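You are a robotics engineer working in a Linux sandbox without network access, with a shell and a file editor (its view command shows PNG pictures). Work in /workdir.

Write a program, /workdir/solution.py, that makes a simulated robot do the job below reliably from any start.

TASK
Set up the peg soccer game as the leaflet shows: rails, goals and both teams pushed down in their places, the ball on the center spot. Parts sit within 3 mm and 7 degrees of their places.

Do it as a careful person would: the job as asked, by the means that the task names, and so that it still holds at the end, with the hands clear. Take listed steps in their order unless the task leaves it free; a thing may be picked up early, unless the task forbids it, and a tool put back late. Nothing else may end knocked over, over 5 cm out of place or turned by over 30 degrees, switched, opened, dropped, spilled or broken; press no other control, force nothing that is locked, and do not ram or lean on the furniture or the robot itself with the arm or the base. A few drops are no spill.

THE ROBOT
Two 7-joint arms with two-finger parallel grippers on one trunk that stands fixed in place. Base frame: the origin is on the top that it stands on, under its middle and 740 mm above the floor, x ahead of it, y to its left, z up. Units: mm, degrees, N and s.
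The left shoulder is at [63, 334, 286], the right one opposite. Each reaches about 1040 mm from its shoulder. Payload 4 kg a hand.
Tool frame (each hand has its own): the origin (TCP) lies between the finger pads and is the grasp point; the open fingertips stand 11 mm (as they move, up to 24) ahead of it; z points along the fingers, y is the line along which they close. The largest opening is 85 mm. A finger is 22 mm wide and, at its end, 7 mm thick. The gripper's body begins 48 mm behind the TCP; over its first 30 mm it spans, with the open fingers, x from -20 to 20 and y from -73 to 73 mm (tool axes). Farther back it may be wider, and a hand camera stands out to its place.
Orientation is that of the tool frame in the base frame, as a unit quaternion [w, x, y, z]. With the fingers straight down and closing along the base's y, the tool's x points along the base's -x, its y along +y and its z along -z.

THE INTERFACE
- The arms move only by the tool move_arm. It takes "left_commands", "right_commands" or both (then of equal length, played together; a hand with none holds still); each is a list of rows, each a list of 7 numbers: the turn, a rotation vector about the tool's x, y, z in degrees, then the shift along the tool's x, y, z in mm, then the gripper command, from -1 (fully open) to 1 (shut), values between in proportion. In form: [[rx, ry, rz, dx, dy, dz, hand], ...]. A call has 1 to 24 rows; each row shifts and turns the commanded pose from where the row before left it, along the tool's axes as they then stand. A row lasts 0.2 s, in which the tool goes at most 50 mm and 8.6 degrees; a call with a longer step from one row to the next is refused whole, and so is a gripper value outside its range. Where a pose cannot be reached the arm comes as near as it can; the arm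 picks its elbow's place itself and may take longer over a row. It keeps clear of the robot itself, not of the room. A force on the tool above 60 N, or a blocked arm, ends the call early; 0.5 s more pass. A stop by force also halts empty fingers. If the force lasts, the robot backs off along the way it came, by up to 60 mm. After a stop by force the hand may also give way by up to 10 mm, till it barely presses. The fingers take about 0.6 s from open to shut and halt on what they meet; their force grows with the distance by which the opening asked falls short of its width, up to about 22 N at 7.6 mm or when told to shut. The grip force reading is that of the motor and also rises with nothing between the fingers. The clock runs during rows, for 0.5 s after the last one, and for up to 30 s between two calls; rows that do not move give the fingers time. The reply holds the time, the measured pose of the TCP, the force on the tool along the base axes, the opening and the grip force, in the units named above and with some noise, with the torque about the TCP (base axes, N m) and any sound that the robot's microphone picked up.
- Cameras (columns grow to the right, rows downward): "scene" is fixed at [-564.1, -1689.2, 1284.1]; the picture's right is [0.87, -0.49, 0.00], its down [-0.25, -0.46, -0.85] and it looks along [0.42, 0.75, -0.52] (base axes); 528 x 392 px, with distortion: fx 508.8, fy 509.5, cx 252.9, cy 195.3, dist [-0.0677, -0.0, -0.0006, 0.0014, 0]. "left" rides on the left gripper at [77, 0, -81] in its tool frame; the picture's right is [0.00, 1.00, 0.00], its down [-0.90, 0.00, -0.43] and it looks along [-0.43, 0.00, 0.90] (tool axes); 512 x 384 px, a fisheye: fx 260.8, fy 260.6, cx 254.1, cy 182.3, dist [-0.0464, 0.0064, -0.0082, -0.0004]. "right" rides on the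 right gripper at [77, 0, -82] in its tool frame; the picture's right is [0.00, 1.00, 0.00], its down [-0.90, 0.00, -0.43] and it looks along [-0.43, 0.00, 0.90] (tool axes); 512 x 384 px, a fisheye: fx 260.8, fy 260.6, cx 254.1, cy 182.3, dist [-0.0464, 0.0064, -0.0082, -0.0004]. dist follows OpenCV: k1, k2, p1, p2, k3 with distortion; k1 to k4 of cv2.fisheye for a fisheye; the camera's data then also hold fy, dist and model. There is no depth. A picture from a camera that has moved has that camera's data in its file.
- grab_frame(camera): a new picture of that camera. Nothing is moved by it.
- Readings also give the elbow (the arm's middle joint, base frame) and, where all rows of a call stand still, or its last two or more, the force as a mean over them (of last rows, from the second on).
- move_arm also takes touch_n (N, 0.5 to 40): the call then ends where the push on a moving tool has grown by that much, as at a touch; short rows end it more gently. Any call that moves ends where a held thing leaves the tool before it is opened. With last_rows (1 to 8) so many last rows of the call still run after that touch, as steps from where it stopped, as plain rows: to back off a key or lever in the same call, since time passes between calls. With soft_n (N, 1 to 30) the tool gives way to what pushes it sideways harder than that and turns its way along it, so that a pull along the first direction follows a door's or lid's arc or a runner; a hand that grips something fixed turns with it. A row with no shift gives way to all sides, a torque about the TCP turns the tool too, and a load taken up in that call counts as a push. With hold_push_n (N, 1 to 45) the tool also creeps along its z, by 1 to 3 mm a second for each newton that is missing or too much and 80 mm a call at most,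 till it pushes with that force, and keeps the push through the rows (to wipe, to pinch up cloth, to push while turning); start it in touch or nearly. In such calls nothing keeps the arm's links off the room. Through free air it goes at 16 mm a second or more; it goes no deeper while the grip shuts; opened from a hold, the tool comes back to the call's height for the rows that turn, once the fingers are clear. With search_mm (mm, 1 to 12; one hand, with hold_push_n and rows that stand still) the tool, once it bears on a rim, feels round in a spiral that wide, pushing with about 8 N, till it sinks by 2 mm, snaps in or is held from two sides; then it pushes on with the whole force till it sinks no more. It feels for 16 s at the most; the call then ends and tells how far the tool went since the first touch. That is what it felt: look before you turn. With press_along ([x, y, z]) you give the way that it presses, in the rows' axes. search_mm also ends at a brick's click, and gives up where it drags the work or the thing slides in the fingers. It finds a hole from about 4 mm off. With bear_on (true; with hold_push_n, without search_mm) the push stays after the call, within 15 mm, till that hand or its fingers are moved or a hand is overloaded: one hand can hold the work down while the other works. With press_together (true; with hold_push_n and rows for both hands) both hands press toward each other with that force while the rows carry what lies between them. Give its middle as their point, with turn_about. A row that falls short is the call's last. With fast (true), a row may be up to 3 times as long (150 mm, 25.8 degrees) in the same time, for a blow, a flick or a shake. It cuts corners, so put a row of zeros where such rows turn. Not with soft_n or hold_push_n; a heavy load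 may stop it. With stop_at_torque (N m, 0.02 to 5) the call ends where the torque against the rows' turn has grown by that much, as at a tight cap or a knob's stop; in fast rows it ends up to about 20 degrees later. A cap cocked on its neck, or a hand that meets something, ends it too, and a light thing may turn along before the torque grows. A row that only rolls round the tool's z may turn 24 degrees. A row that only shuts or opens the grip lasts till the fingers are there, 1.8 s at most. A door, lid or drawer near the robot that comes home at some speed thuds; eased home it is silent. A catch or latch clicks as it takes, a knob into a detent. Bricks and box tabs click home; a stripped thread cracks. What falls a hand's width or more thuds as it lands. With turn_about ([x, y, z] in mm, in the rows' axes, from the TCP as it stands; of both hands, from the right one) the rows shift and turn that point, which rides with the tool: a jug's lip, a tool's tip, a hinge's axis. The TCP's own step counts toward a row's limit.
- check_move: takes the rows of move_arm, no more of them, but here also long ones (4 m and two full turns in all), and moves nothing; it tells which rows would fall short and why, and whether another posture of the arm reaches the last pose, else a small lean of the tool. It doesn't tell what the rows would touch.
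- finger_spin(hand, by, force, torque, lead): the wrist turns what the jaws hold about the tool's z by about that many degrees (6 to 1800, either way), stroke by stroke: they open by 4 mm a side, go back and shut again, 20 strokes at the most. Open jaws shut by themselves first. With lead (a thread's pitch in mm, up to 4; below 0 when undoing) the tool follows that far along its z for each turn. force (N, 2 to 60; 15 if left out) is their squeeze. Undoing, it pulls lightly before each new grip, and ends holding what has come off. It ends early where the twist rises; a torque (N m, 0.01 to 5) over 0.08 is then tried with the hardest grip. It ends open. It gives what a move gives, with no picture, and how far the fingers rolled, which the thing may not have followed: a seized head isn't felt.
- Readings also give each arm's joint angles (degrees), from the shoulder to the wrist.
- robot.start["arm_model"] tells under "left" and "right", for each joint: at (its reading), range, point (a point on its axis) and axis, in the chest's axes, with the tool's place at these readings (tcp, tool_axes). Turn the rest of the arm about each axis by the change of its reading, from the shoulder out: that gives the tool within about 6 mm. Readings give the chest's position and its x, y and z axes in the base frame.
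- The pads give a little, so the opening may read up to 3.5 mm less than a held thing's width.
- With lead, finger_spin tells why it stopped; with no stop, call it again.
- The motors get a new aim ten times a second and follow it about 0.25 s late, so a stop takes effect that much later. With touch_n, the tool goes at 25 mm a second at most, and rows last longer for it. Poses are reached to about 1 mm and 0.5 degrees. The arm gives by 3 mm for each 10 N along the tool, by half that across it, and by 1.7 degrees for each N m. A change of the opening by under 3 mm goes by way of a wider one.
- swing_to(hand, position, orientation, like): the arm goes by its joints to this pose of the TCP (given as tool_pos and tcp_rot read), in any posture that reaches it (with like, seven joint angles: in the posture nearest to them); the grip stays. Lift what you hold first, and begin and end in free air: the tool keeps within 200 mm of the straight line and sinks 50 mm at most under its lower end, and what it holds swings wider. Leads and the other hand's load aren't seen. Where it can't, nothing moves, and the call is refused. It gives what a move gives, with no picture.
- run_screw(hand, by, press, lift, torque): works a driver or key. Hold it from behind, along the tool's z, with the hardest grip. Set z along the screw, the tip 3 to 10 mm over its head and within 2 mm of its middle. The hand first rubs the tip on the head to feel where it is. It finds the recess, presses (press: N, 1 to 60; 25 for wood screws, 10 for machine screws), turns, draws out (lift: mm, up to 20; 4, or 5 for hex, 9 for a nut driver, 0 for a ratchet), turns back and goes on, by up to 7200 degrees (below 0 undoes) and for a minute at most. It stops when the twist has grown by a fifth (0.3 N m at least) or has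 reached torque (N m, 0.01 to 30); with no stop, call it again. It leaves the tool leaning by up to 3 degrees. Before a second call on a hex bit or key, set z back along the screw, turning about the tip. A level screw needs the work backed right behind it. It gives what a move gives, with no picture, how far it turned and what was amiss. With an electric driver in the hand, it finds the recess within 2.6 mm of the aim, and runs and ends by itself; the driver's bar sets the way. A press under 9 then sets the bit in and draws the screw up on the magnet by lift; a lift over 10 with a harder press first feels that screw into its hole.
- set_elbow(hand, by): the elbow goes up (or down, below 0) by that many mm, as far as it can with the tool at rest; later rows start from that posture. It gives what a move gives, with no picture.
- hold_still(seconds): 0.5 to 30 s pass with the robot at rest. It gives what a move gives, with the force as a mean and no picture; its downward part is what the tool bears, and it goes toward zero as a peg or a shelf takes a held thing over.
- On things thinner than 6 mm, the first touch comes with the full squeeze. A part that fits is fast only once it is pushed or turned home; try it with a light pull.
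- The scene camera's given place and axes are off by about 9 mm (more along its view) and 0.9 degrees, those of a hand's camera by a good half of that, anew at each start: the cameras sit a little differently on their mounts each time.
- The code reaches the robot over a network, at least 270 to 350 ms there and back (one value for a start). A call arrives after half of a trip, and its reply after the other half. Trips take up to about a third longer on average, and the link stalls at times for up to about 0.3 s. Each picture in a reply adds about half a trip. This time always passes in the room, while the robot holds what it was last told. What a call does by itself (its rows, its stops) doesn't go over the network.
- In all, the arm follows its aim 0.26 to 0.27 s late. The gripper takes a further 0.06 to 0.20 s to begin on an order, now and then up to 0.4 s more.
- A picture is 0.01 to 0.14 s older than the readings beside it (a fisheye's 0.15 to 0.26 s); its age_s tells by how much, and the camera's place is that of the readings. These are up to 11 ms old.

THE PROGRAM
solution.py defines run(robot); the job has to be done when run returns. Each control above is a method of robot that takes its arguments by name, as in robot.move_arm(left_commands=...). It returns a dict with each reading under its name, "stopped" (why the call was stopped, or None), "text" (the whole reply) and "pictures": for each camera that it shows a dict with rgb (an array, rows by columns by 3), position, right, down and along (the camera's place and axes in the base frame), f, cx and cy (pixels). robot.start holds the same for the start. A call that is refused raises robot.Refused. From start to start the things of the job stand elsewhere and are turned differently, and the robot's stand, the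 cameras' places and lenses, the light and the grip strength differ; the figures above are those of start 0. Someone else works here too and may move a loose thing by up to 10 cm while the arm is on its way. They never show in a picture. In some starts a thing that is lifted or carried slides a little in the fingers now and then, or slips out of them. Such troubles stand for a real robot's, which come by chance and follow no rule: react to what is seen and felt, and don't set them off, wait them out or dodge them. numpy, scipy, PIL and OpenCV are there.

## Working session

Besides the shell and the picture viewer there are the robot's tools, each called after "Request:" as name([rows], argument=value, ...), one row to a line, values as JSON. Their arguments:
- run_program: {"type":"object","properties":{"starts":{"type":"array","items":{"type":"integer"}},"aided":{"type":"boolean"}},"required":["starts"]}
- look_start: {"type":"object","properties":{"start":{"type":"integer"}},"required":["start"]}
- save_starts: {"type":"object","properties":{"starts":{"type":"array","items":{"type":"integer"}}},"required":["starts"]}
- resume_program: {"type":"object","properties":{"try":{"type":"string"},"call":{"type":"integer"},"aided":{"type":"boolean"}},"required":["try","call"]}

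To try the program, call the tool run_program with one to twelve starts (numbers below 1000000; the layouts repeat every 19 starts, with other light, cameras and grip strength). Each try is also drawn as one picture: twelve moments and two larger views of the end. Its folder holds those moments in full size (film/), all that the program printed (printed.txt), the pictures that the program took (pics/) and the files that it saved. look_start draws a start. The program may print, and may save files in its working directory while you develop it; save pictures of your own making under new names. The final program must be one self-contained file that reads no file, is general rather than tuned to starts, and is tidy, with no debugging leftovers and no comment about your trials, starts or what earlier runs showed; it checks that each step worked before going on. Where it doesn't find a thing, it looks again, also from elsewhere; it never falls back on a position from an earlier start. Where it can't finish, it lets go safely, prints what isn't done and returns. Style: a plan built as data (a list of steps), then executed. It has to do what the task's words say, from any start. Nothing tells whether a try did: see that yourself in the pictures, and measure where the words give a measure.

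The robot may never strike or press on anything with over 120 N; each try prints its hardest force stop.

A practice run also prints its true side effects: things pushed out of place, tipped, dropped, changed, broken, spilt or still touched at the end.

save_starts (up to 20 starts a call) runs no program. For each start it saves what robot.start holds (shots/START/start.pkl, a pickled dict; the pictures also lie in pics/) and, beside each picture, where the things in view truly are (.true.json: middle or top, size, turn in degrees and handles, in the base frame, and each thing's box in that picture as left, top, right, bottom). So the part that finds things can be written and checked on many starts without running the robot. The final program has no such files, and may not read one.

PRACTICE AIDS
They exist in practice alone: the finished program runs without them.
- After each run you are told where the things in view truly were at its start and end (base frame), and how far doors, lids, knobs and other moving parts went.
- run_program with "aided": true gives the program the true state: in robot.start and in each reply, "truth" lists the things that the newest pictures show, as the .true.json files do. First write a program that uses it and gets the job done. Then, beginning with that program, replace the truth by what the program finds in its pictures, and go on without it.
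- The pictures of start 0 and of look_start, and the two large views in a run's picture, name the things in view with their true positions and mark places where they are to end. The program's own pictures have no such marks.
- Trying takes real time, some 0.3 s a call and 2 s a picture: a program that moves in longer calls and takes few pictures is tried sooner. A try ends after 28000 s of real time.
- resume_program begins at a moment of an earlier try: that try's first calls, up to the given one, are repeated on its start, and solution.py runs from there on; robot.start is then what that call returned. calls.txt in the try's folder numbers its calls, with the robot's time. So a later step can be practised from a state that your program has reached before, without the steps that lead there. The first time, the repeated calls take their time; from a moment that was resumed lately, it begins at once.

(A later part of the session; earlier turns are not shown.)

```bash
cd /workdir; ls; cat build.sh; cat solution.py; cat dev.py; wc -l src/*
```

```text
__pycache__
build.sh
cam.py
core.py
dev.py
kit.py
mont.py
pics
runs
shots
solution.py
src
start0
summ.py
summ.txt
t2.py
t_pitch.py
v
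#!/bin/bash
cd /workdir; cat src/[a-z]_*.py > core.py
import sys; sys.path.insert(0,'/workdir')
import core,dev,numpy as np
np.set_printoptions(precision=2,suppress=True,linewidth=200)
def run(robot):
    w=dev.Wrap(robot); cell=core.Cell(w)
    try: cell.collect()
    finally: w.dump(mounts={a.name:a.mount for a in cell.arms},pitch=cell.pitch)
import pickle,time,sys,os,traceback
import numpy as np
class Wrap:
    """Logs every call for offline study."""
    def __init__(s,robot):
        s._r=robot; s.start=robot.start; s.Refused=robot.Refused; s.log=[('start',{},robot.start)]; s.truth=robot.start.get('truth')
    def __getattr__(s,name):
        f=getattr(s._r,name)
        def g(**kw):
            r=f(**kw); s.log.append((name,kw,r))
            if r.get('truth'): s.truth=r['truth']
            return r
        return g
    def dump(s,**extra):
        for _,_,r in s.log:
            for c in ('scene','left','right'):
                if c in r and isinstance(r[c],dict) and 'rgb' in r[c]: del r[c]
        pickle.dump((s.log,extra),open('log.pkl','wb'))
  184 src/a_base.py
  280 src/b_view.py
    0 src/c_parts.py
  155 src/d_arm.py
  114 src/e_cell.py
  733 total
```

```bash
cd /workdir; cat src/a_base.py src/b_view.py
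```

```text
"""Sets up the peg soccer game as its leaflet shows.

The program finds the pitch, calibrates the hand cameras on its markings, reads the line-up
from the leaflet and finds the parts. It then builds a plan (a list of steps) and executes it.
Each part is measured just before it is gripped, watched while it is carried, felt into its
place with light touches and looked at again afterwards.

Units are mm, degrees and N. Poses are 4 x 4 matrices in the robot's base frame.
"""
from dataclasses import dataclass, field
from itertools import product

import cv2
import numpy as np
from scipy import ndimage
from scipy.optimize import least_squares
from scipy.spatial.transform import Rotation


class Trouble(Exception):
    """A step did not work; the message says why."""


# ---------------------------------------------------------------- poses

def frame(position=(0, 0, 0), axes=None):
    pose = np.eye(4)
    pose[:3, 3] = position
    if axes is not None:
        pose[:3, :3] = axes
    return pose


def shift(x=0.0, y=0.0, z=0.0):
    return frame((x, y, z))


def turn(x=0.0, y=0.0, z=0.0):
    return frame(axes=cv2.Rodrigues(np.radians(np.array([x, y, z], float)))[0])


def flat(x, y, yaw=0.0, z=0.0):
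    return shift(x, y, z) @ turn(z=yaw)


def inverse(pose):
    return frame(-pose[:3, :3].T @ pose[:3, 3], pose[:3, :3].T)


def carry(pose, points):
    return np.asarray(points, float) @ pose[:3, :3].T + pose[:3, 3]


def turn_of(pose):
    return Rotation.from_matrix(pose[:3, :3]).as_rotvec(degrees=True)


def blend(a, b, share):
    step = inverse(a) @ b
    return a @ shift(*(share * step[:3, 3])) @ turn(*(share * turn_of(step)))


def norm(vectors):
    return np.linalg.norm(vectors, axis=-1)


def unit(vectors):
    vectors = np.asarray(vectors, float)
    return vectors / (norm(vectors)[..., None] + 1e-12)


def wrap(angle):
    return (angle + 180) % 360 - 180


def bearing(vector):
    return np.degrees(np.arctan2(vector[..., 1], vector[..., 0]))


def angle_between(a, b):
    return np.degrees(np.arccos(np.clip(np.sum(unit(a) * unit(b), -1), -1, 1)))


def swing(a, b):
    """The shortest turn that takes direction a to direction b."""
    return turn(*(unit(np.cross(a, b)) * angle_between(a, b)))


UP = np.array([0.0, 0.0, 1.0])
FINGERS_DOWN = turn(x=180)


def hand_pose(position, heading, lean=(0.0, 0.0)):
    """Fingers down with the camera toward heading, then leaned about the base's x and y."""
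    return frame(position) @ turn(*lean) @ turn(z=heading) @ FINGERS_DOWN


def heading_and_lean(pose):
    lean = swing(-UP, pose[:3, 2])
    return bearing(lean[:3, :3].T @ pose[:3, 0]), turn_of(lean)[:2]


# ---------------------------------------------------------------- room taken by things

class Block:
    """A box with rounded edges; with two half sizes of zero it is a rod."""

    def __init__(self, pose, half, radius=0.0):
        self.pose, self.half, self.radius = pose, np.array(half, float), radius

    def at(self, pose):
        return Block(pose @ self.pose, self.half, self.radius)

    def distance(self, points):
        beyond = np.abs(carry(inverse(self.pose), points)) - self.half
        return norm(np.maximum(beyond, 0)) + np.minimum(beyond.max(-1), 0) - self.radius

    def beads(self, spacing):
        """Spheres (x, y, z, radius) that outline the block."""
        lines = [np.linspace(-h, h, int(np.ceil(2 * h / spacing)) + 1) for h in self.half]
        points = np.array(list(product(*lines)))
        points = points[(np.abs(points) >= self.half - 1e-6).any(1)]
        return np.c_[carry(self.pose, points), np.full(len(points), self.radius)]


def block(xs, ys, zs, radius=0.0):
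    spans = np.array([xs, ys, zs], float)
    return Block(frame(spans.mean(1)), np.abs(spans[:, 1] - spans[:, 0]) / 2, radius)


def rod(a, b, radius):
    a, b = np.array(a, float), np.array(b, float)
    return Block(frame((a + b) / 2) @ swing(UP, b - a), (0, 0, norm(b - a) / 2), radius)


def gaps(poses, beads, blocks, enough=40.0):
    """For each pose, the least distance of the beads from the blocks, capped at enough."""
    poses = np.asarray(poses)
    points = np.einsum("nij,kj->nki", poses[:, :3, :3], beads[:, :3]) + poses[:, None, :3, 3]
    least = np.full(len(poses), enough)
    middle = points.mean(1)
    span = (norm(beads[:, :3] - beads[:, :3].mean(0)) + beads[:, 3]).max()
    for item in blocks:
        near = np.flatnonzero(item.distance(middle) < span + least)
        if len(near):
            least[near] = np.minimum(least[near], (item.distance(points[near]) - beads[:, 3]).min(1))
    return least


# ---------------------------------------------------------------- the robot's shape

FULL_OPENING = 85.0
UPPER_ARM, FOREARM, HAND_LENGTH = 420.8, 314.4, 309.5
CAMERA_MOUNT = shift(76.9, 0, -81.4) @ turn(y=-25.5) @ turn(z=90)
MAST = [rod((0, 0, -40), (0, 0, 10), 60), block((-130, 70), (-28, 28), (60, 108)),
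        rod((0, 0, 100), (-170, 0, 750), 22)]


def fingertip(opening):
    """How far the fingertips stand ahead of the TCP."""
    return 24.5 - 13.2 * (max(opening, 0.0) / FULL_OPENING) ** 2.6


def finger_blocks(opening):
    tip, face = fingertip(opening), opening / 2
    blocks = []
    for side in (-1, 1):
        blocks += [
            block((-10, 10), (side * (face + 1), side * (face + 6.5)), (tip - 38, tip - 1), 1),
            block((-7, 7), (side * (face + 8), side * (face + 13.5)), (tip - 42, tip - 7), 1),
            block((-8, 8), (side * (face + 6), side * (face + 24)), (tip - 50, tip - 48), 6),
            rod((-6, side * (face + 23), tip - 50), (-6, side * (55 + opening / 12), tip - 94), 8),
            rod((6, side * (face + 23), tip - 50), (6, side * (55 + opening / 12), tip - 94), 8),
            rod((-12, side * (face + 8), tip - 56), (-12, side * 14, -68), 8),
            rod((12, side * (face + 8), tip - 56), (12, side * 14, -68), 8)]
    return blocks + [block((-10, 10), (-16, 16), (-80, -58), 10)]


def hand_beads(opening):
    fingers = [item.beads(7 + item.radius) for item in finger_blocks(opening)]
    body = [rod((0, 0, -118), (0, 0, -150), 42), rod((0, 0, -170), (0, 0, -310), 47),
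            block((-48, -42), (-8, 8), (-118, -89), 10), block((72, 90), (-6, 6), (-108, -90), 11),
            rod((40, 0, -125), (70, 0, -108), 10), block((45, 62), (-22, 22), (-170, -150), 26)]
    return np.vstack(fingers + [item.beads(item.radius) for item in body])


# ---------------------------------------------------------------- pictures

def colour_score(rgb, colour):
    """From -1 (not that colour) to 1 (that colour), for white-balanced pixels."""
    r, g, b = rgb[..., 0], rgb[..., 1], rgb[..., 2]
    total = r + g + b + 30
    red = (r - g - np.maximum(g - b, 0)) / total
    margin = {
        "green": lambda: (g - np.maximum(r, b)) / total - 0.045,
        "red": lambda: (red - 0.135) * 0.7,
        "blue": lambda: (b - np.maximum(r, g)) / total - 0.085,
        "yellow": lambda: np.minimum((g - b) / total - 0.165, (r - g) / total + 0.02),
        "wood": lambda: np.minimum(np.minimum((r - b) / total - 0.07, 0.17 - red), (r - g) / total + 0.02),
        "plain": lambda: 0.06 - (rgb.max(-1) - rgb.min(-1)) / total,
    }[colour]()
    return np.clip(margin / 0.035, -1, 1)


def white_balance(rgb):
    """Gains that turn the table, the walls and the paper grey."""
    pixels = rgb.reshape(-1, 3)[::7].astype(float)
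    pixels = pixels[(pixels.min(1) > 70) & (pixels.max(1) < 250)]
    gains = np.ones(3)
    for tolerance in (0.35, 0.15, 0.08):
        balanced = pixels * gains
        grey = pixels[np.ptp(balanced, axis=1) < tolerance * balanced.max(1)]
        if len(grey) > 100:
            gains = np.median(grey.mean(1, keepdims=True) / grey, axis=0)
    return gains.astype(np.float32)


class View:
    """A picture, with the means to relate its pixels to points in the room."""

    def __init__(self, picture, gains, tool=None, mount=CAMERA_MOUNT, opening=FULL_OPENING):
        self.rgb = cv2.GaussianBlur(picture["rgb"].astype(np.float32) * gains, (0, 0), 0.7)
        self.focal = np.array([picture["f"], picture.get("fy", picture["f"])])
        self.centre = np.array([picture["cx"], picture["cy"]])
        self.dist = np.array(picture.get("dist", np.zeros(5)), float)
        self.fisheye = picture.get("model") == "fisheye"
        axes = Rotation.from_matrix(np.stack([picture[k] for k in ("right", "down", "along")], 1))
        self.pose = frame(picture["position"], axes.as_matrix())
        self.tool, self.opening = None, opening
        self.scores = {}
        self.clear = np.ones(self.rgb.shape[:2], np.float32)
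        if tool is not None:
            self.tool = frame(tool[:3, 3], self.pose[:3, :3] @ CAMERA_MOUNT[:3, :3].T)
            self.remount(mount)

    @property
    def eye(self):
        return self.pose[:3, 3]

    def remount(self, mount):
        """Takes a new estimate of the camera's place on the hand, and masks the hand out."""
        self.pose = self.tool @ mount
        hidden = np.zeros(self.rgb.shape[:2], np.uint8)
        for item in finger_blocks(self.opening):
            corners = Block(item.pose, item.half + item.radius).beads(20)[:, :3]
            pixels = self.project(carry(self.tool, corners)).round().astype(np.int32)
            cv2.fillConvexPoly(hidden, cv2.convexHull(pixels), 1)
        rows, columns = np.indices(hidden.shape)
        hidden[np.hypot(columns - self.centre[0], rows - self.centre[1]) > 256] = 1
        self.clear = 1 - cv2.dilate(hidden, np.ones((5, 5), np.uint8)).astype(np.float32)

    def project(self, points, pose=None):
        pose = self.pose if pose is None else pose
        local = (points - pose[:3, 3]) @ pose[:3, :3]
        radius = np.hypot(local[..., 0], local[..., 1]) + 1e-9
        angle = np.minimum(np.arctan2(radius, local[..., 2]), 1.3 if self.fisheye else 0.8)
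        k = self.dist
        if self.fisheye:
            t = angle ** 2
            spread = angle * (1 + t * (k[0] + t * (k[1] + t * (k[2] + t * k[3]))))
        else:
            t = np.tan(angle) ** 2
            spread = np.tan(angle) * (1 + t * (k[0] + t * k[1]))
        return local[..., :2] * (spread / radius)[..., None] * self.focal + self.centre

    @staticmethod
    def sample(image, pixels):
        pixels = np.asarray(pixels, np.float32)
        grid = pixels.reshape(-1, 2)
        padded = np.pad(grid, ((0, -len(grid) % 1024), (0, 0))).reshape(-1, 1024, 2)
        if not len(padded):
            return np.zeros(pixels.shape[:-1] + image.shape[2:], np.float32)
        values = cv2.remap(image, padded, None, cv2.INTER_LINEAR)
        return values.reshape(-1, *image.shape[2:])[:len(grid)].reshape(pixels.shape[:-1] + image.shape[2:])

    def score(self, colour):
        if colour not in self.scores:
            self.scores[colour] = colour_score(self.rgb, colour).astype(np.float32)
        return self.scores[colour]

    def sees(self, pixels):
        return self.sample(self.clear, pixels) > 0.99


def mean_score(views, colour, points):
    """The colour's score at these points, averaged over the views that show them."""
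    total, count = np.zeros(points.shape[:-1]), np.zeros(points.shape[:-1])
    for view in views:
        pixels = view.project(points)
        weight = view.sample(view.clear, pixels)
        total += weight * view.sample(view.score(colour), pixels)
        count += weight
    return total / np.maximum(count, 1)


def table_grid(centre, reach, step):
    xs = np.arange(-reach, reach + step / 2, step)
    return np.stack(np.meshgrid(centre[0] + xs, centre[1] + xs, [0.0], indexing="ij"), -1)[:, :, 0]


def search(views, marks, centre, reach, yaws, step=5.0, keep=1):
    """Slides a pattern of marks (x, y, z, colour, weight) over the table; gives (score, pose) pairs."""
    margin = int(max(np.hypot(mark[0], mark[1]) for mark in marks) / step) + 2
    grid = table_grid(centre, round(reach / step) * step + margin * step, step)
    maps = {key: mean_score(views, key[1], grid + key[0] * UP).astype(np.float32)
            for key in {mark[2:4] for mark in marks}}
    size = len(grid) - 2 * margin
    best, best_yaw = np.full((size, size), -np.inf), np.zeros((size, size))
    for yaw in yaws:
        offsets = np.round(carry(turn(z=yaw), [mark[:3] for mark in marks]) / step).astype(int) + margin
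        total = np.zeros((size, size), np.float32)
        for (i, j, _), mark in zip(offsets, marks):
            total += mark[4] * maps[mark[2:4]][i:i + size, j:j + size]
        best_yaw[total > best] = yaw
        best = np.maximum(best, total)
    best /= sum(abs(mark[4]) for mark in marks)
    peaks = np.argwhere(best >= ndimage.maximum_filter(best, int(40 / step) | 1))
    peaks = sorted(peaks, key=lambda peak: -best[tuple(peak)])[:keep]
    return [(best[i, j], flat(*grid[i + margin, j + margin, :2], best_yaw[i, j])) for i, j in peaks]


def marks_on(xs, ys, z, colour, weight):
    """Marks on a grid, which share the given weight."""
    return [(x, y, z, colour, weight / (len(xs) * len(ys))) for x in xs for y in ys]


def profiles(view, points, tangents, outward, reach):
    """Colours along short lines across a curve: (pixels, normals, offsets, colours, fully seen)."""
    pixels = view.project(points)
    along = view.project(points + 0.2 * tangents) - pixels
    normals = unit(np.stack([along[:, 1], -along[:, 0]], 1))
    normals *= np.where(np.sum((view.project(points + 0.2 * outward) - pixels) * normals, 1) < 0, -1, 1)[:, None]
    offsets = np.arange(-round(2 * reach) - 8, round(2 * reach) + 9) / 2
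    lines = pixels[:, None] + offsets[None, :, None] * normals[:, None]
    seen = view.sees(lines[:, [4, len(offsets) // 2, -5]]).all(1)
    return pixels, normals, offsets[8:-8], view.sample(view.rgb, lines), seen


def beside(values, pixels):
    """The values that many pixels further out along each profile."""
    start = 8 + round(2 * pixels)
    return values[:, start:values.shape[1] - 16 + start]


def peak_offsets(strength, offsets, preference):
    """Where each row's best peak is, its column, and whether it is a true peak."""
    inner = strength[:, 1:-1]
    is_peak = (inner >= strength[:, :-2]) & (inner > strength[:, 2:])
    column = np.where(is_peak, inner * preference[:, 1:-1], -1).argmax(1)
    rows = np.arange(len(column))
    before, top, after = (strength[rows, column + k] for k in range(3))
    fine = np.clip(0.5 * (before - after) / np.minimum(before - 2 * top + after, -1e-6), -1, 1)
    return offsets[column + 1] + fine / 2, column + 1, is_peak[rows, column]


@dataclass
class Matches:
    """Model points, the pixels where their edges were found, and the edges' normals."""
    view: View
    points: np.ndarray
    pixels: np.ndarray
    normals: np.ndarray
    tried: int

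    def misses(self, pose, camera=None):
        return np.sum((self.view.project(carry(pose, self.points), camera) - self.pixels) * self.normals, 1)


def support(matches, pose, within=1.0):
    """The share of the visible model points that lie on a found edge, and their number."""
    hits = sum(np.count_nonzero(np.abs(m.misses(pose)) < within) for m in matches)
    return hits / max(sum(m.tried for m in matches), 1), hits


def refine(match, views, pose, freedom, reaches=(7, 4, 2.5)):
    """Fits a pose to edges. freedom is (pose with its adjustments applied, their likely sizes)."""
    adjust, sizes = freedom
    start, values = pose, np.zeros(len(sizes))
    for reach in reaches:
        matches = [match(view, pose, reach) for view in views]

        def misses(x):
            errors = np.concatenate([m.misses(adjust(start, x)) for m in matches]) / (reach / 4)
            return np.concatenate([np.sign(errors) * np.sqrt(np.log1p(errors ** 2)), x / sizes])

        values = least_squares(misses, values, x_scale=sizes, max_nfev=12, ftol=1e-4).x
        pose = adjust(start, values)
    return (pose, *support([match(view, pose, 2.5) for view in views], pose))


ON_TABLE = (lambda pose, x: pose @ flat(*x), np.array([30.0, 30.0, 15.0]))


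# ---------------------------------------------------------------- the pitch

PITCH_TOP = 18.0
FIELD_HOLES = list(product((-48, 48), (-60, -20, 20, 60))) + [(0, -40), (0, 40)]
KEEPER_HOLES = {"red": (0, 85), "blue": (0, -85)}
PITCH_BLOCK = block((-100, 100), (-150, 150), (0, PITCH_TOP))
PITCH_MARKS = (marks_on((-88, -60, 60, 88), np.linspace(-138, 138, 7), PITCH_TOP, "green", 3)
               + marks_on((-15, 15), (-55, 0, 55), PITCH_TOP, "green", 0.5)
               + marks_on((-18, 18), (88, 102, 118), PITCH_TOP, "red", 1)
               + marks_on((-18, 18), (-88, -102, -118), PITCH_TOP, "blue", 1)
               + marks_on((-112, 112), np.linspace(-130, 130, 5), PITCH_TOP, "green", -1)
               + marks_on((-80, 0, 80), (-162, 162), PITCH_TOP, "green", -0.6))


def pitch_markings():
    """Rows of x, y, normal x, normal y, and 1 for a hole's rim or 0 for a white line."""
    rows = []
    for side in (-1, 1):
        rows += [(side * 77.25, y, 1, 0, 0) for y in np.arange(-122, 123, 6)]
        rows += [(x, side * 128.45, 0, 1, 0) for x in np.arange(-72, 73, 4)]
        rows += [(x, side * 75.65, 0, 1, 0) for x in np.arange(-28, 29, 4)]
        rows += [(side * x, -0.1, 0, 1, 0) for x in np.arange(30, 73, 4)]
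        rows += [(x, side * y, 1, 0, 0) for x in (-33.3, 33.3) for y in np.arange(81, 107, 4)]
    rings = [(0, 0, 25.0, 28, 0)] + [(x, y, 5.15, 10, 1) for x, y in FIELD_HOLES + list(KEEPER_HOLES.values())]
    rings += [(x, y, 4.3, 8, 1) for x, y in product((-28, 28), (-115, 115))]
    for x, y, radius, count, rim in rings:
        angles = (np.arange(count) + 0.5) * 2 * np.pi / count
        rows += [(x + radius * c, y + radius * s, c, s, rim) for c, s in zip(np.cos(angles), np.sin(angles))]
    return np.array(rows, float)


MARKINGS = pitch_markings()


def match_pitch(view, pose, reach):
    points = np.c_[MARKINGS[:, :2], np.full(len(MARKINGS), PITCH_TOP)]
    outward = np.c_[MARKINGS[:, 2:4], np.zeros(len(MARKINGS))] @ pose[:3, :3].T
    pixels, normals, offsets, colours, seen = profiles(view, carry(pose, points), np.cross(UP, outward), outward, reach)
    white, bright, rim = colours.min(2), colours.max(2), MARKINGS[:, 4:] > 0
    ridge = beside(white, 0) - (beside(white, -2) + beside(white, 2)) / 2
    strength = np.where(rim, beside(bright, 1) - beside(bright, -1), ridge)
    contrast = np.where(rim, strength, beside(white, 0) - np.maximum(beside(white, -3.5), beside(white, 3.5)))
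    painted = np.max([colour_score(beside(colours, 3.5), c) for c in ("green", "red", "blue")], 0) > 0
    where, column, found = peak_offsets(strength, offsets, painted * (contrast > 8) + 1e-3)
    rows = np.arange(len(points))
    found &= seen & painted[rows, column] & (contrast[rows, column] > 8)
    return Matches(view, points[found], (pixels + where[:, None] * normals)[found], normals[found], seen.sum())


def calibrate(views, mount, pitch):
    """Fits a camera's place on its hand, together with the pitch's pose, to views of the pitch."""
    values, sizes = np.zeros(9), np.array([8, 8, 8, 0.8, 0.8, 0.8, 60, 60, 20])
    step = inverse(CAMERA_MOUNT) @ mount
    values[:6] = *step[:3, 3], *turn_of(step)

    def estimates(x):
        return CAMERA_MOUNT @ shift(*x[:3]) @ turn(*x[3:6]), pitch @ flat(*x[6:])

    for reach in (10, 7, 4, 2.5):
        matches = [match_pitch(view, estimates(values)[1], reach) for view in views]

        def misses(x):
            camera, pose = estimates(x)
            errors = np.concatenate([m.misses(pose, m.view.tool @ camera) for m in matches]) / (reach / 6)
            return np.concatenate([np.sign(errors) * np.sqrt(np.log1p(errors ** 2)), x / sizes])

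        values = least_squares(misses, values, x_scale=sizes, max_nfev=15, ftol=1e-5).x
        for view in views:
            view.remount(estimates(values)[0])
    mount, pitch = estimates(values)
    return mount, pitch, min(support([m], pitch)[0] for m in matches)
```

```bash
cd /workdir; cat src/d_arm.py src/e_cell.py; cat summ.txt | head -60
```

```text
# ---------------------------------------------------------------- an arm

ROW_SHIFT, ROW_TURN, ROWS_PER_CALL = 45.0, 8.3, 24
ROLL_LIMIT = 163.0


class Arm:
    """One arm: its readings, its commanded pose, its camera and what it holds."""

    def __init__(self, robot, name):
        self.robot, self.name = robot, name
        model = robot.start["arm_model"][name]
        self.base = np.array(model["point"][0][:2])
        self.shoulder = np.array([*self.base, robot.start["chest position"][2]])
        self.roll_sign = -np.sign(np.dot(model["axis"][6], model["tool_axes"][2]))
        self.note(robot.start)
        self.aim, self.doubt = self.pose, 2.0
        self.command = -1.0
        self.gains = white_balance(robot.start["pictures"][name]["rgb"])
        self.mount, self.calibrated = CAMERA_MOUNT, False
        self.load = None

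    def note(self, reply):
        w, x, y, z = reply[self.name + "_tcp_rot"]
        self.pose = frame(reply[self.name + "_tool_pos"], Rotation.from_quat([x, y, z, w]).as_matrix())
        self.opening = reply[self.name + "_gripper_width"]
        self.force = np.array(reply.get(self.name + "_mean force", reply[self.name + "_force"]))
        self.joints = np.array(reply[self.name + "_joint angles"])
        self.elbow = np.array(reply[self.name + "_elbow"])

    def blocks(self):
        """The room that the arm takes, as the other arm has to see it."""
        wrist = carry(self.pose, (0, 0, -HAND_LENGTH))
        return [rod(self.shoulder, self.elbow, 55), rod(self.elbow, wrist, 50),
                rod(wrist, carry(self.pose, (0, 0, -90)), 50),
                block((-45, 90), (-60, 60), (-170, -60), 10).at(self.pose),
                *(item.at(self.pose) for item in finger_blocks(self.opening))]

    def beads(self, opening=None):
        beads = hand_beads(self.opening if opening is None else opening)
        return beads if self.load is None else np.vstack([beads, self.load])

    def wrist_of(self, poses):
        return poses[..., :3, 3] - HAND_LENGTH * poses[..., :3, 2] - self.shoulder

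    def roll_of(self, pose):
        """The hand's roll from the middle of the last joint's range."""
        return wrap(heading_and_lean(pose)[0] - bearing(self.wrist_of(pose)))

    def strain(self, poses):
        """0 for an easy pose, rising to 1 at the edge of the arm's reach; more beyond it."""
        poses = np.asarray(poses)
        wrist = self.wrist_of(poses)
        length, out = norm(wrist), norm(wrist[:, :2])
        cosine = (FOREARM ** 2 + length ** 2 - UPPER_ARM ** 2) / (2 * FOREARM * length)
        slope = np.arctan2(wrist[:, 2], out) - np.arccos(np.clip(cosine, -1, 1))
        forearm = np.c_[unit(wrist[:, :2]) * np.cos(slope)[:, None], np.sin(slope)]
        bend = angle_between(forearm, poses[:, :3, 2])
        upright = poses[:, :2, 0] + poses[:, :2, 2] * (poses[:, 2, 0] / (1.001 - poses[:, 2, 2]))[:, None]
        roll = np.abs(wrap(bearing(upright) - bearing(wrist)))
        return np.max([np.zeros(len(poses)), (length - 620) / 95, (330 - length) / 72, (260 - out) / 80,
                       (bend - 90) / 20, (roll - ROLL_LIMIT + 25) / 25], 0)

    def rows_through(self, poses, shift_per_row=np.inf, turn_per_row=np.inf):
        path = [self.aim]
        for goal in poses:
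            start, step = path[-1], inverse(path[-1]) @ goal
            count = int(max(norm(step[:3, 3]) / shift_per_row, norm(turn_of(step)) / turn_per_row)) + 1
            path += [blend(start, goal, (k + 1) / count) for k in range(count)]
        steps = [inverse(a) @ b for a, b in zip(path, path[1:])]
        return path, [[*map(float, turn_of(s)), *map(float, s[:3, 3]), self.command] for s in steps]

    def can_follow(self, poses):
        if len(poses) > ROWS_PER_CALL:
            poses = [poses[k] for k in np.linspace(0, len(poses) - 1, ROWS_PER_CALL).round().astype(int)]
        try:
            reply = self.robot.check_move(**{self.name + "_commands": self.rows_through(poses)[1]})
        except self.robot.Refused:
            return False
        return "fall short" not in reply["text"]

    def move(self, poses, pace=ROW_SHIFT, rest=0, touch=None):
        """Goes through the poses. Gives the reason if the robot stopped early, else None."""
        path, rows = self.rows_through(poses, pace, min(ROW_TURN, 1 + pace / 2))
        path += path[-1:] * rest
        rows += [[0.0] * 6 + [self.command]] * rest
        options = {} if touch is None else {"touch_n": float(touch)}
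        size = int(np.ceil(len(rows) / np.ceil(len(rows) / ROWS_PER_CALL)))
        for first in range(0, len(rows), size):
            reply = self.robot.move_arm(**{self.name + "_commands": rows[first:first + size]}, **options)
            self.note(reply)
            stopped = self.track_aim(path[first:first + size + 1], reply)
            if stopped:
                return stopped
        return None

    def track_aim(self, path, reply):
        """Keeps the estimate of the commanded pose, about which the real one wanders a little."""
        if reply["stopped"] and "row's line" in reply["stopped"]:
            fine = [blend(a, b, share) for a, b in zip(path, path[1:]) for share in np.linspace(0, 1, 11)]
            self.aim = min(fine, key=lambda pose: norm(pose[:3, 3] - self.pose[:3, 3]))
            return reply["stopped"]
        error = inverse(path[-1]) @ self.pose
        if reply["stopped"] or norm(error[:3, 3]) > 12 or norm(turn_of(error)) > 3:
            self.aim, self.doubt = self.pose, 1.0
            return reply["stopped"] or "the arm fell short"
        self.aim = path[-1]
        if norm(self.force) < 2.5 and not np.allclose(path[0], path[-1]):
            noise = 0.6 if norm(path[-1][:3, 3] - path[max(len(path) - 6, 0)][:3, 3]) < 25 else 4.0
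            gain = self.doubt / (self.doubt + noise)
            self.aim, self.doubt = blend(self.aim, self.pose, gain), self.doubt * (1 - gain) + 0.02
        return None

    def go(self, poses, pace=ROW_SHIFT, rest=0, touch=None):
        stopped = self.move(poses, pace, rest, touch)
        if stopped:
            raise Trouble(f"the {self.name} arm did not arrive: {stopped}")

    def set_opening(self, opening):
        self.command = float(np.clip(1 - 2 * opening / FULL_OPENING, -1, 1))

    def fingers(self, opening):
        self.set_opening(opening)
        return self.move([self.aim], rest=1)

    def picture(self):
        picture = self.robot.grab_frame(camera=self.name)["pictures"][self.name]
        return View(picture, self.gains, self.pose, self.mount, self.opening)

    def crossing(self, start, goal, height, bow):
        """Poses from start to goal that pass at the given height, with the wrist circling the base.

        bow pulls the middle of the way toward the base (or pushes it out), in mm."""
        heading, lean = zip(heading_and_lean(start), heading_and_lean(goal))
        wrist = self.wrist_of(np.array([start, goal]))
        out, around = norm(wrist[:, :2]), bearing(wrist)
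        by_joints = self.roll_sign * (self.joints[6] + self.joints[4] * np.cos(np.radians(self.joints[5])))
        roll = by_joints + wrap(heading[0] - around[0] - by_joints), wrap(heading[1] - around[1])
        levels = max(height, start[2, 3]), max(height, goal[2, 3])
        length = max(np.hypot(out[1] - out[0], out.max() * np.radians(around[1] - around[0])), 2 * abs(bow))
        twist = np.hypot(roll[1] - roll[0] + around[1] - around[0], norm(lean[1] - lean[0]))
        count = int(max(np.hypot(length, levels[1] - levels[0]) / (ROW_SHIFT - 8), twist / (ROW_TURN - 0.5))) + 1
        poses = []
        for share in np.linspace(0, 1, count + 1):
            def between(pair):
                return pair[0] + share * (pair[1] - pair[0])

            pose = hand_pose((0, 0, 0), between(around) + between(roll), between(lean))
            radius = between(out) - bow * np.sin(np.pi * share)
            pose[:3, 3] = self.shoulder + carry(turn(z=between(around)), (radius, 0, 0)) + HAND_LENGTH * pose[:3, 2]
            pose[2, 3] = between(levels)
            poses.append(pose)
        return poses + [goal]


# ---------------------------------------------------------------- the work cell

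class Cell:
    def __init__(self, robot):
        self.robot = robot
        self.arms = [Arm(robot, "left"), Arm(robot, "right")]
        self.active = None
        self.pitch = None
        self.leaflet = None
        self.views = []

    def blocks(self, arm):
        blocks = [block((-900, 1500), (-2000, 2000), (-99, 60))] + MAST
        blocks += [rod((*a.base, 0), (*a.base, 290), 50) for a in self.arms]
        if self.pitch is not None:
            blocks.append(LEAFLET_BLOCK.at(self.pitch @ flat(130, 0)))
            blocks.append(block((370, 900), (-2000, 2000), (0, 2000)).at(self.pitch))
            blocks.append(block((-200, 400), (400, 2000), (0, 270)).at(self.pitch))
        return blocks

    def other(self, arm):
        return self.arms[1 - self.arms.index(arm)]

    def travel(self, arm, goal, rest=2, floor=0.0):
        """Takes the hand to the goal by the lowest way that keeps well clear of everything."""
        blocks, beads = self.blocks(arm) + self.other(arm).blocks(), arm.beads()
        needed = min(18.0, gaps([arm.aim, goal], beads, blocks).min() - 1.5)
        heights = [h for h in (floor, 110, 140, 180, 240, 320, 380) if h >= floor]
        ways = sorted(product(heights, (0, 50, 110, -60)), key=lambda way: way[0] + abs(way[1]))
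        for height, bow in ways:
            poses = arm.crossing(arm.aim, goal, height, bow)
            dense = np.array(arm.rows_through(poses, 20)[0])
            limit = max(1.15, arm.strain([arm.aim])[0] + 0.05)
            if arm.strain(dense).max() < limit and gaps(dense, beads, blocks).min() >= needed and arm.can_follow(poses):
                return arm.go(poses, rest=rest)
        raise Trouble(f"the {arm.name} hand finds no clear way")

    def park(self, arm):
        side = np.sign(arm.base[1])
        spot = carry(flat(*arm.base, side * 62), (400, 0, 340))
        if norm(arm.aim[:3, 3] - spot) > 30:
            self.travel(arm, hand_pose(spot, side * 62), rest=0)

    def use(self, arm):
        if self.active is not arm:
            self.park(self.other(arm))
            self.active = arm
        return arm

    def viewpoints(self, arm, point, distance, heading=None, tilt=0.0):
        """Poses from which the arm's camera sees the point, each with a cost."""
        now = arm.roll_of(arm.aim)
        poses, costs = [], []
        for turned, tilted, scale in product(range(0, 360, 15), (0, -15, 15, 30), (1, 1.3, 1.7)):
            toward = turned if heading is None else heading + turned
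            pose = hand_pose((0, 0, 0), toward) @ turn(y=-tilt - tilted)
            pose[:3, 3] = point - carry(pose @ CAMERA_MOUNT, distance * scale * unit((0, -0.16, 1)))
            poses.append(pose)
            costs.append(abs(tilted) / 20 + 3 * (scale - 1) + (
                abs(arm.roll_of(pose) - now) / 200 if heading is None else abs(wrap(turned)) / 45))
        poses, costs = np.array(poses), np.array(costs)
        strain = arm.strain(poses)
        poses, costs = poses[strain < 1], (costs + strain)[strain < 1]
        if len(poses):
            clear = gaps(poses, arm.beads(), self.blocks(arm)) > 22
            poses, costs = poses[clear], costs[clear]
        return [(cost + (arm is not self.active) * 0.7, arm, pose) for cost, pose in zip(costs, poses)]

    def look(self, point, distance, heading=None, tilt=0.0, arms=None):
        """Takes a picture of the point, as nearly from the given side as the arms can."""
        choices = [c for arm in arms or self.arms for c in self.viewpoints(arm, point, distance, heading, tilt)]
        for _, arm, pose in sorted(choices, key=lambda choice: choice[0])[:6]:
            try:
                self.travel(self.use(arm), pose, rest=3)
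                return arm, arm.picture()
            except Trouble as trouble:
                print(trouble)
        raise Trouble("no hand gets a view of the spot")

    def collect(self):
        start = self.robot.start["pictures"]
        views = [View(start["scene"], white_balance(start["scene"]["rgb"]))]
        views += [View(start[arm.name], arm.gains, arm.pose) for arm in self.arms]
        score, self.pitch = search(views, PITCH_MARKS, (400, 0), 600, range(0, 360, 10), 8.0)[0]
        print("coarse", score, self.pitch[:3, 3], bearing(self.pitch[:3, 0]))
        for arm in self.arms:
            arm.go([shift(z=max(0, 330 - arm.aim[2, 3])) @ arm.aim])
        centre = carry(self.pitch, (0, 0, PITCH_TOP))
        for arm in sorted(self.arms, key=lambda a: norm(a.base - centre[:2])):
            try:
                _, view = self.look(carry(self.pitch, (40, 0, 0)), 400, 180, 0, [arm])
                score, pitch = search([view], PITCH_MARKS, centre, 80, range(0, 360, 3), 3.0)[0]
                views = [view]
                arm.mount, self.pitch, quality = calibrate(views, arm.mount, pitch)
                print(arm.name, score, self.pitch[:3, 3], bearing(self.pitch[:3, 0]), quality)
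                centre = carry(self.pitch, (0, 0, PITCH_TOP))
                around, side = bearing(centre[:2] - arm.base), np.sign(arm.roll_of(arm.aim))
                for roll, tilt in ((120, 22), (20, -12), (-70, 15), (-130, -8)):
                    views.append(self.look(centre, 230, around + side * roll, tilt, [arm])[1])
                    arm.mount, self.pitch, quality = calibrate(views, arm.mount, self.pitch)
                    step = inverse(CAMERA_MOUNT) @ arm.mount
                    print(arm.name, self.pitch[:3, 3], bearing(self.pitch[:3, 0]), quality, step[:3, 3], turn_of(step))
            except Trouble as trouble:
                print("trouble", trouble)
        for spot in ((0, 250), (-220, 0), (-200, -250), (0, -320), (170, -310)):
            try:
                self.look(carry(self.pitch, (*spot, 0)), 300)
            except Trouble as trouble:
                print("trouble", spot, trouble)


LEAFLET_BLOCK = block((0, 170), (-212, 212), (-60, 308)).at(turn(y=30))
== start 0 L [543.3, -8.9, 327.2] [0.0, 0.0, 1.0, 0.0] R [462.4, -485.3, 258.1] [0.0, 0.0, 1.0, 0.0] chest [-0.1, 0.0, 285.9] scene [ -564.1 -1689.2  1284.1]
    blue peg player [41.0, -157.0, 27.0] [18.0, 18.0, 54.0] 93.0 0 [0.0, 54.0] 
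    blue peg player [168.0, 62.0, 27.0] [18.0, 18.0, 54.0] 178.0 0 [0.0, 54.0] 
    blue peg player [220.0, -48.0, 27.0] [18.0, 18.0, 54.0] -56.0 0 [0.0, 54.0] 
    blue peg player [658.0, -281.0, 27.0] [18.0, 18.0, 54.0] 82.0 0 [0.0, 54.0] 
    end rail [325.0, 200.0, 20.0] [200.0, 6.0, 32.0] -1.0 0 [4.0, 36.0] 
    end rail [325.0, 234.0, 20.0] [200.0, 6.0, 32.0] -1.0 0 [4.0, 36.0] 
    long rail [326.0, 268.0, 27.0] [300.0, 6.0, 43.0] -1.0 0 [5.0, 48.0] 
    long rail [327.0, 302.0, 27.0] [300.0, 6.0, 43.0] -1.0 0 [5.0, 48.0] 
    peg soccer leaflet [629.0, -5.0, 133.0] [420.0, 193.0, 265.0] -90.0 0 [0.0, 265.0] 
    red peg player [223.0, -309.0, 27.0] [18.0, 18.0, 54.0] -10.0 0 [0.0, 54.0] 
    red peg player [334.0, -341.0, 27.0] [18.0, 18.0, 54.0] -130.0 0 [0.0, 54.0] 
    red peg player [586.0, -279.0, 27.0] [18.0, 18.0, 54.0] 138.0 0 [0.0, 54.0] 
    soccer pitch [365.0, -5.0, 9.0] [300.0, 200.0, 18.0] -90.0 0 [0.0, 18.0] 
    white goal [290.0, -259.0, 40.0] [10.0, 68.0, 72.0] -90.0 0 [4.0, 76.0] 
    white goal [290.0, -211.0, 40.0] [10.0, 68.0, 72.0] -90.0 0 [4.0, 76.0] 
    white wooden ball [432.0, -306.0, 10.0] [20.0, 20.0, 20.0] 159.0 0 [0.0, 20.0] 
== start 1 L [543.3, 11.9, 326.4] [0.0, 0.0, 1.0, 0.0] R [472.0, -575.1, 288.0] [0.0, 0.0, 1.0, 0.0] chest [0.0, 0.0, 285.9] scene [-324.1  708.6  884.7]
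    blue peg player [153.0, -170.0, 27.0] [18.0, 18.0, 54.0] -131.0 0 [0.0, 54.0] 
    blue peg player [159.0, -49.0, 27.0] [18.0, 18.0, 54.0] -5.0 0 [0.0, 54.0] 
    blue peg player [288.0, -355.0, 27.0] [18.0, 18.0, 54.0] -114.0 0 [0.0, 54.0] 
    blue peg player [443.0, -321.0, 9.0] [18.0, 18.0, 54.0] 1.0 90 [-2.0, 19.0] 
    end rail [354.0, 221.0, 20.0] [200.0, 6.0, 32.0] 6.0 0 [4.0, 36.0] 
    end rail [357.0, 187.0, 20.0] [200.0, 6.0, 32.0] 6.0 0 [4.0, 36.0] 
    long rail [347.0, 289.0, 27.0] [300.0, 6.0, 43.0] 6.0 0 [5.0, 48.0] 
    long rail [350.0, 255.0, 27.0] [300.0, 6.0, 43.0] 6.0 0 [5.0, 48.0] 
    peg soccer leaflet [629.0, -5.0, 133.0] [420.0, 193.0, 265.0] -90.0 0 [0.0, 265.0] 
    red peg player [231.0, -335.0, 27.0] [18.0, 18.0, 54.0] 134.0 0 [0.0, 54.0] 
    red peg player [333.0, -384.0, 27.0] [18.0, 18.0, 54.0] -58.0 0 [0.0, 54.0] 
    red peg player [381.0, -339.0, 27.0] [18.0, 18.0, 54.0] -152.0 0 [0.0, 54.0] 
    red peg player [574.0, -299.0, 27.0] [18.0, 18.0, 54.0] -32.0 0 [0.0, 54.0] 
    white goal [290.0, -259.0, 40.0] [10.0, 68.0, 72.0] -90.0 0 [4.0, 76.0] 
    white goal [290.0, -211.0, 40.0] [10.0, 68.0, 72.0] -90.0 0 [4.0, 76.0] 
    white wooden ball [221.0, -133.0, 10.0] [20.0, 20.0, 20.0] 140.0 0 [0.0, 20.0] 
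== start 2 L [376.0, -12.5, 253.5] [0.0, 0.0, 1.0, 0.0] R [502.4, -385.5, 246.6] [0.001, -0.001, 1.0, 0.0] chest [0.2, -0.2, 285.8] scene [-263.6 -834.8 1481.1]
    blue peg player [146.0, -270.0, 27.0] [18.0, 18.0, 54.0] -146.0 0 [0.0, 54.0] 
    blue peg player [175.0, -231.0, 27.0] [18.0, 18.0, 54.0] -62.0 0 [0.0, 54.0] 
    blue peg player [294.0, -330.0, 27.0] [18.0, 18.0, 54.0] 28.0 0 [0.0, 54.0] 
    blue peg player [506.0, -348.0, 27.0] [18.0, 18.0, 54.0] -102.0 0 [0.0, 54.0] 
    end rail [286.0, 207.0, 20.0] [200.0, 6.0, 32.0] -5.0 0 [4.0, 36.0] 
    end rail [289.0, 241.0, 20.0] [200.0, 6.0, 32.0] -5.0 0 [4.0, 36.0] 
    long rail [291.0, 275.0, 27.0] [300.0, 6.0, 43.0] -5.0 0 [5.0, 48.0] 
    long rail [294.0, 309.0, 27.0] [300.0, 6.0, 43.0] -5.0 0 [5.0, 48.0] 
    red peg player [196.0, 32.0, 27.0] [18.0, 18.0, 54.0] 175.0 0 [0.0, 54.0] 
    red peg player [360.0, -368.0, 27.0] [18.0, 18.0, 54.0] 94.0 0 [0.0, 54.0] 
    red peg player [433.0, -311.0, 27.0] [18.0, 18.0, 54.0] -116.0 0 [0.0, 54.0] 
    red peg player [456.0, -166.0, 20.0] [18.0, 18.0, 54.0] -100.0 52 [-5.0, 44.0] 
    soccer pitch [365.0, -5.0, 9.0] [300.0, 200.0, 18.0] -90.0 0 [0.0, 18.0] 
    white goal [290.0, -259.0, 40.0] [10.0, 68.0, 72.0] -90.0 0 [4.0, 76.0] 
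    white goal [290.0, -211.0, 40.0] [10.0, 68.0, 72.0] -90.0 0 [4.0, 76.0] 
    white wooden ball [413.0, -239.0, 26.0] [20.0, 20.0, 20.0] 63.0 0 [16.0, 36.0] 
== start 3 L [538.4, 73.1, 298.1] [0.0, 0.0, 1.0, 0.0] R [418.8, -421.7, 296.4] [0.0, -0.001, 1.0, 0.0] chest [-0.1, 0.0, 285.7] scene [-292.   727.6  896.2]
    blue peg player [158.0, -300.0, 27.0] [18.0, 18.0, 54.0] -144.0 0 [0.0, 54.0] 
    blue peg player [159.0, -180.0, 27.0] [18.0, 18.0, 54.0] 79.0 0 [0.0, 54.0] 
    blue peg player [175.0, -257.0, 27.0] [18.0, 18.0, 54.0] -94.0 0 [0.0, 54.0] 
    blue peg player [351.0, -305.0, 27.0] [18.0, 18.0, 54.0] -57.0 0 [0.0, 54.0] 
    end rail [375.0, 237.0, 20.0] [200.0, 6.0, 32.0] 7.0 0 [4.0, 36.0] 
    end rail [379.0, 203.0, 20.0] [200.0, 6.0, 32.0] 7.0 0 [4.0, 36.0] 
    long rail [366.0, 304.0, 27.0] [300.0, 6.0, 43.0] 7.0 0 [5.0, 48.0] 
    long rail [370.0, 271.0, 27.0] [300.0, 6.0, 43.0] 7.0 0 [5.0, 48.0] 
```

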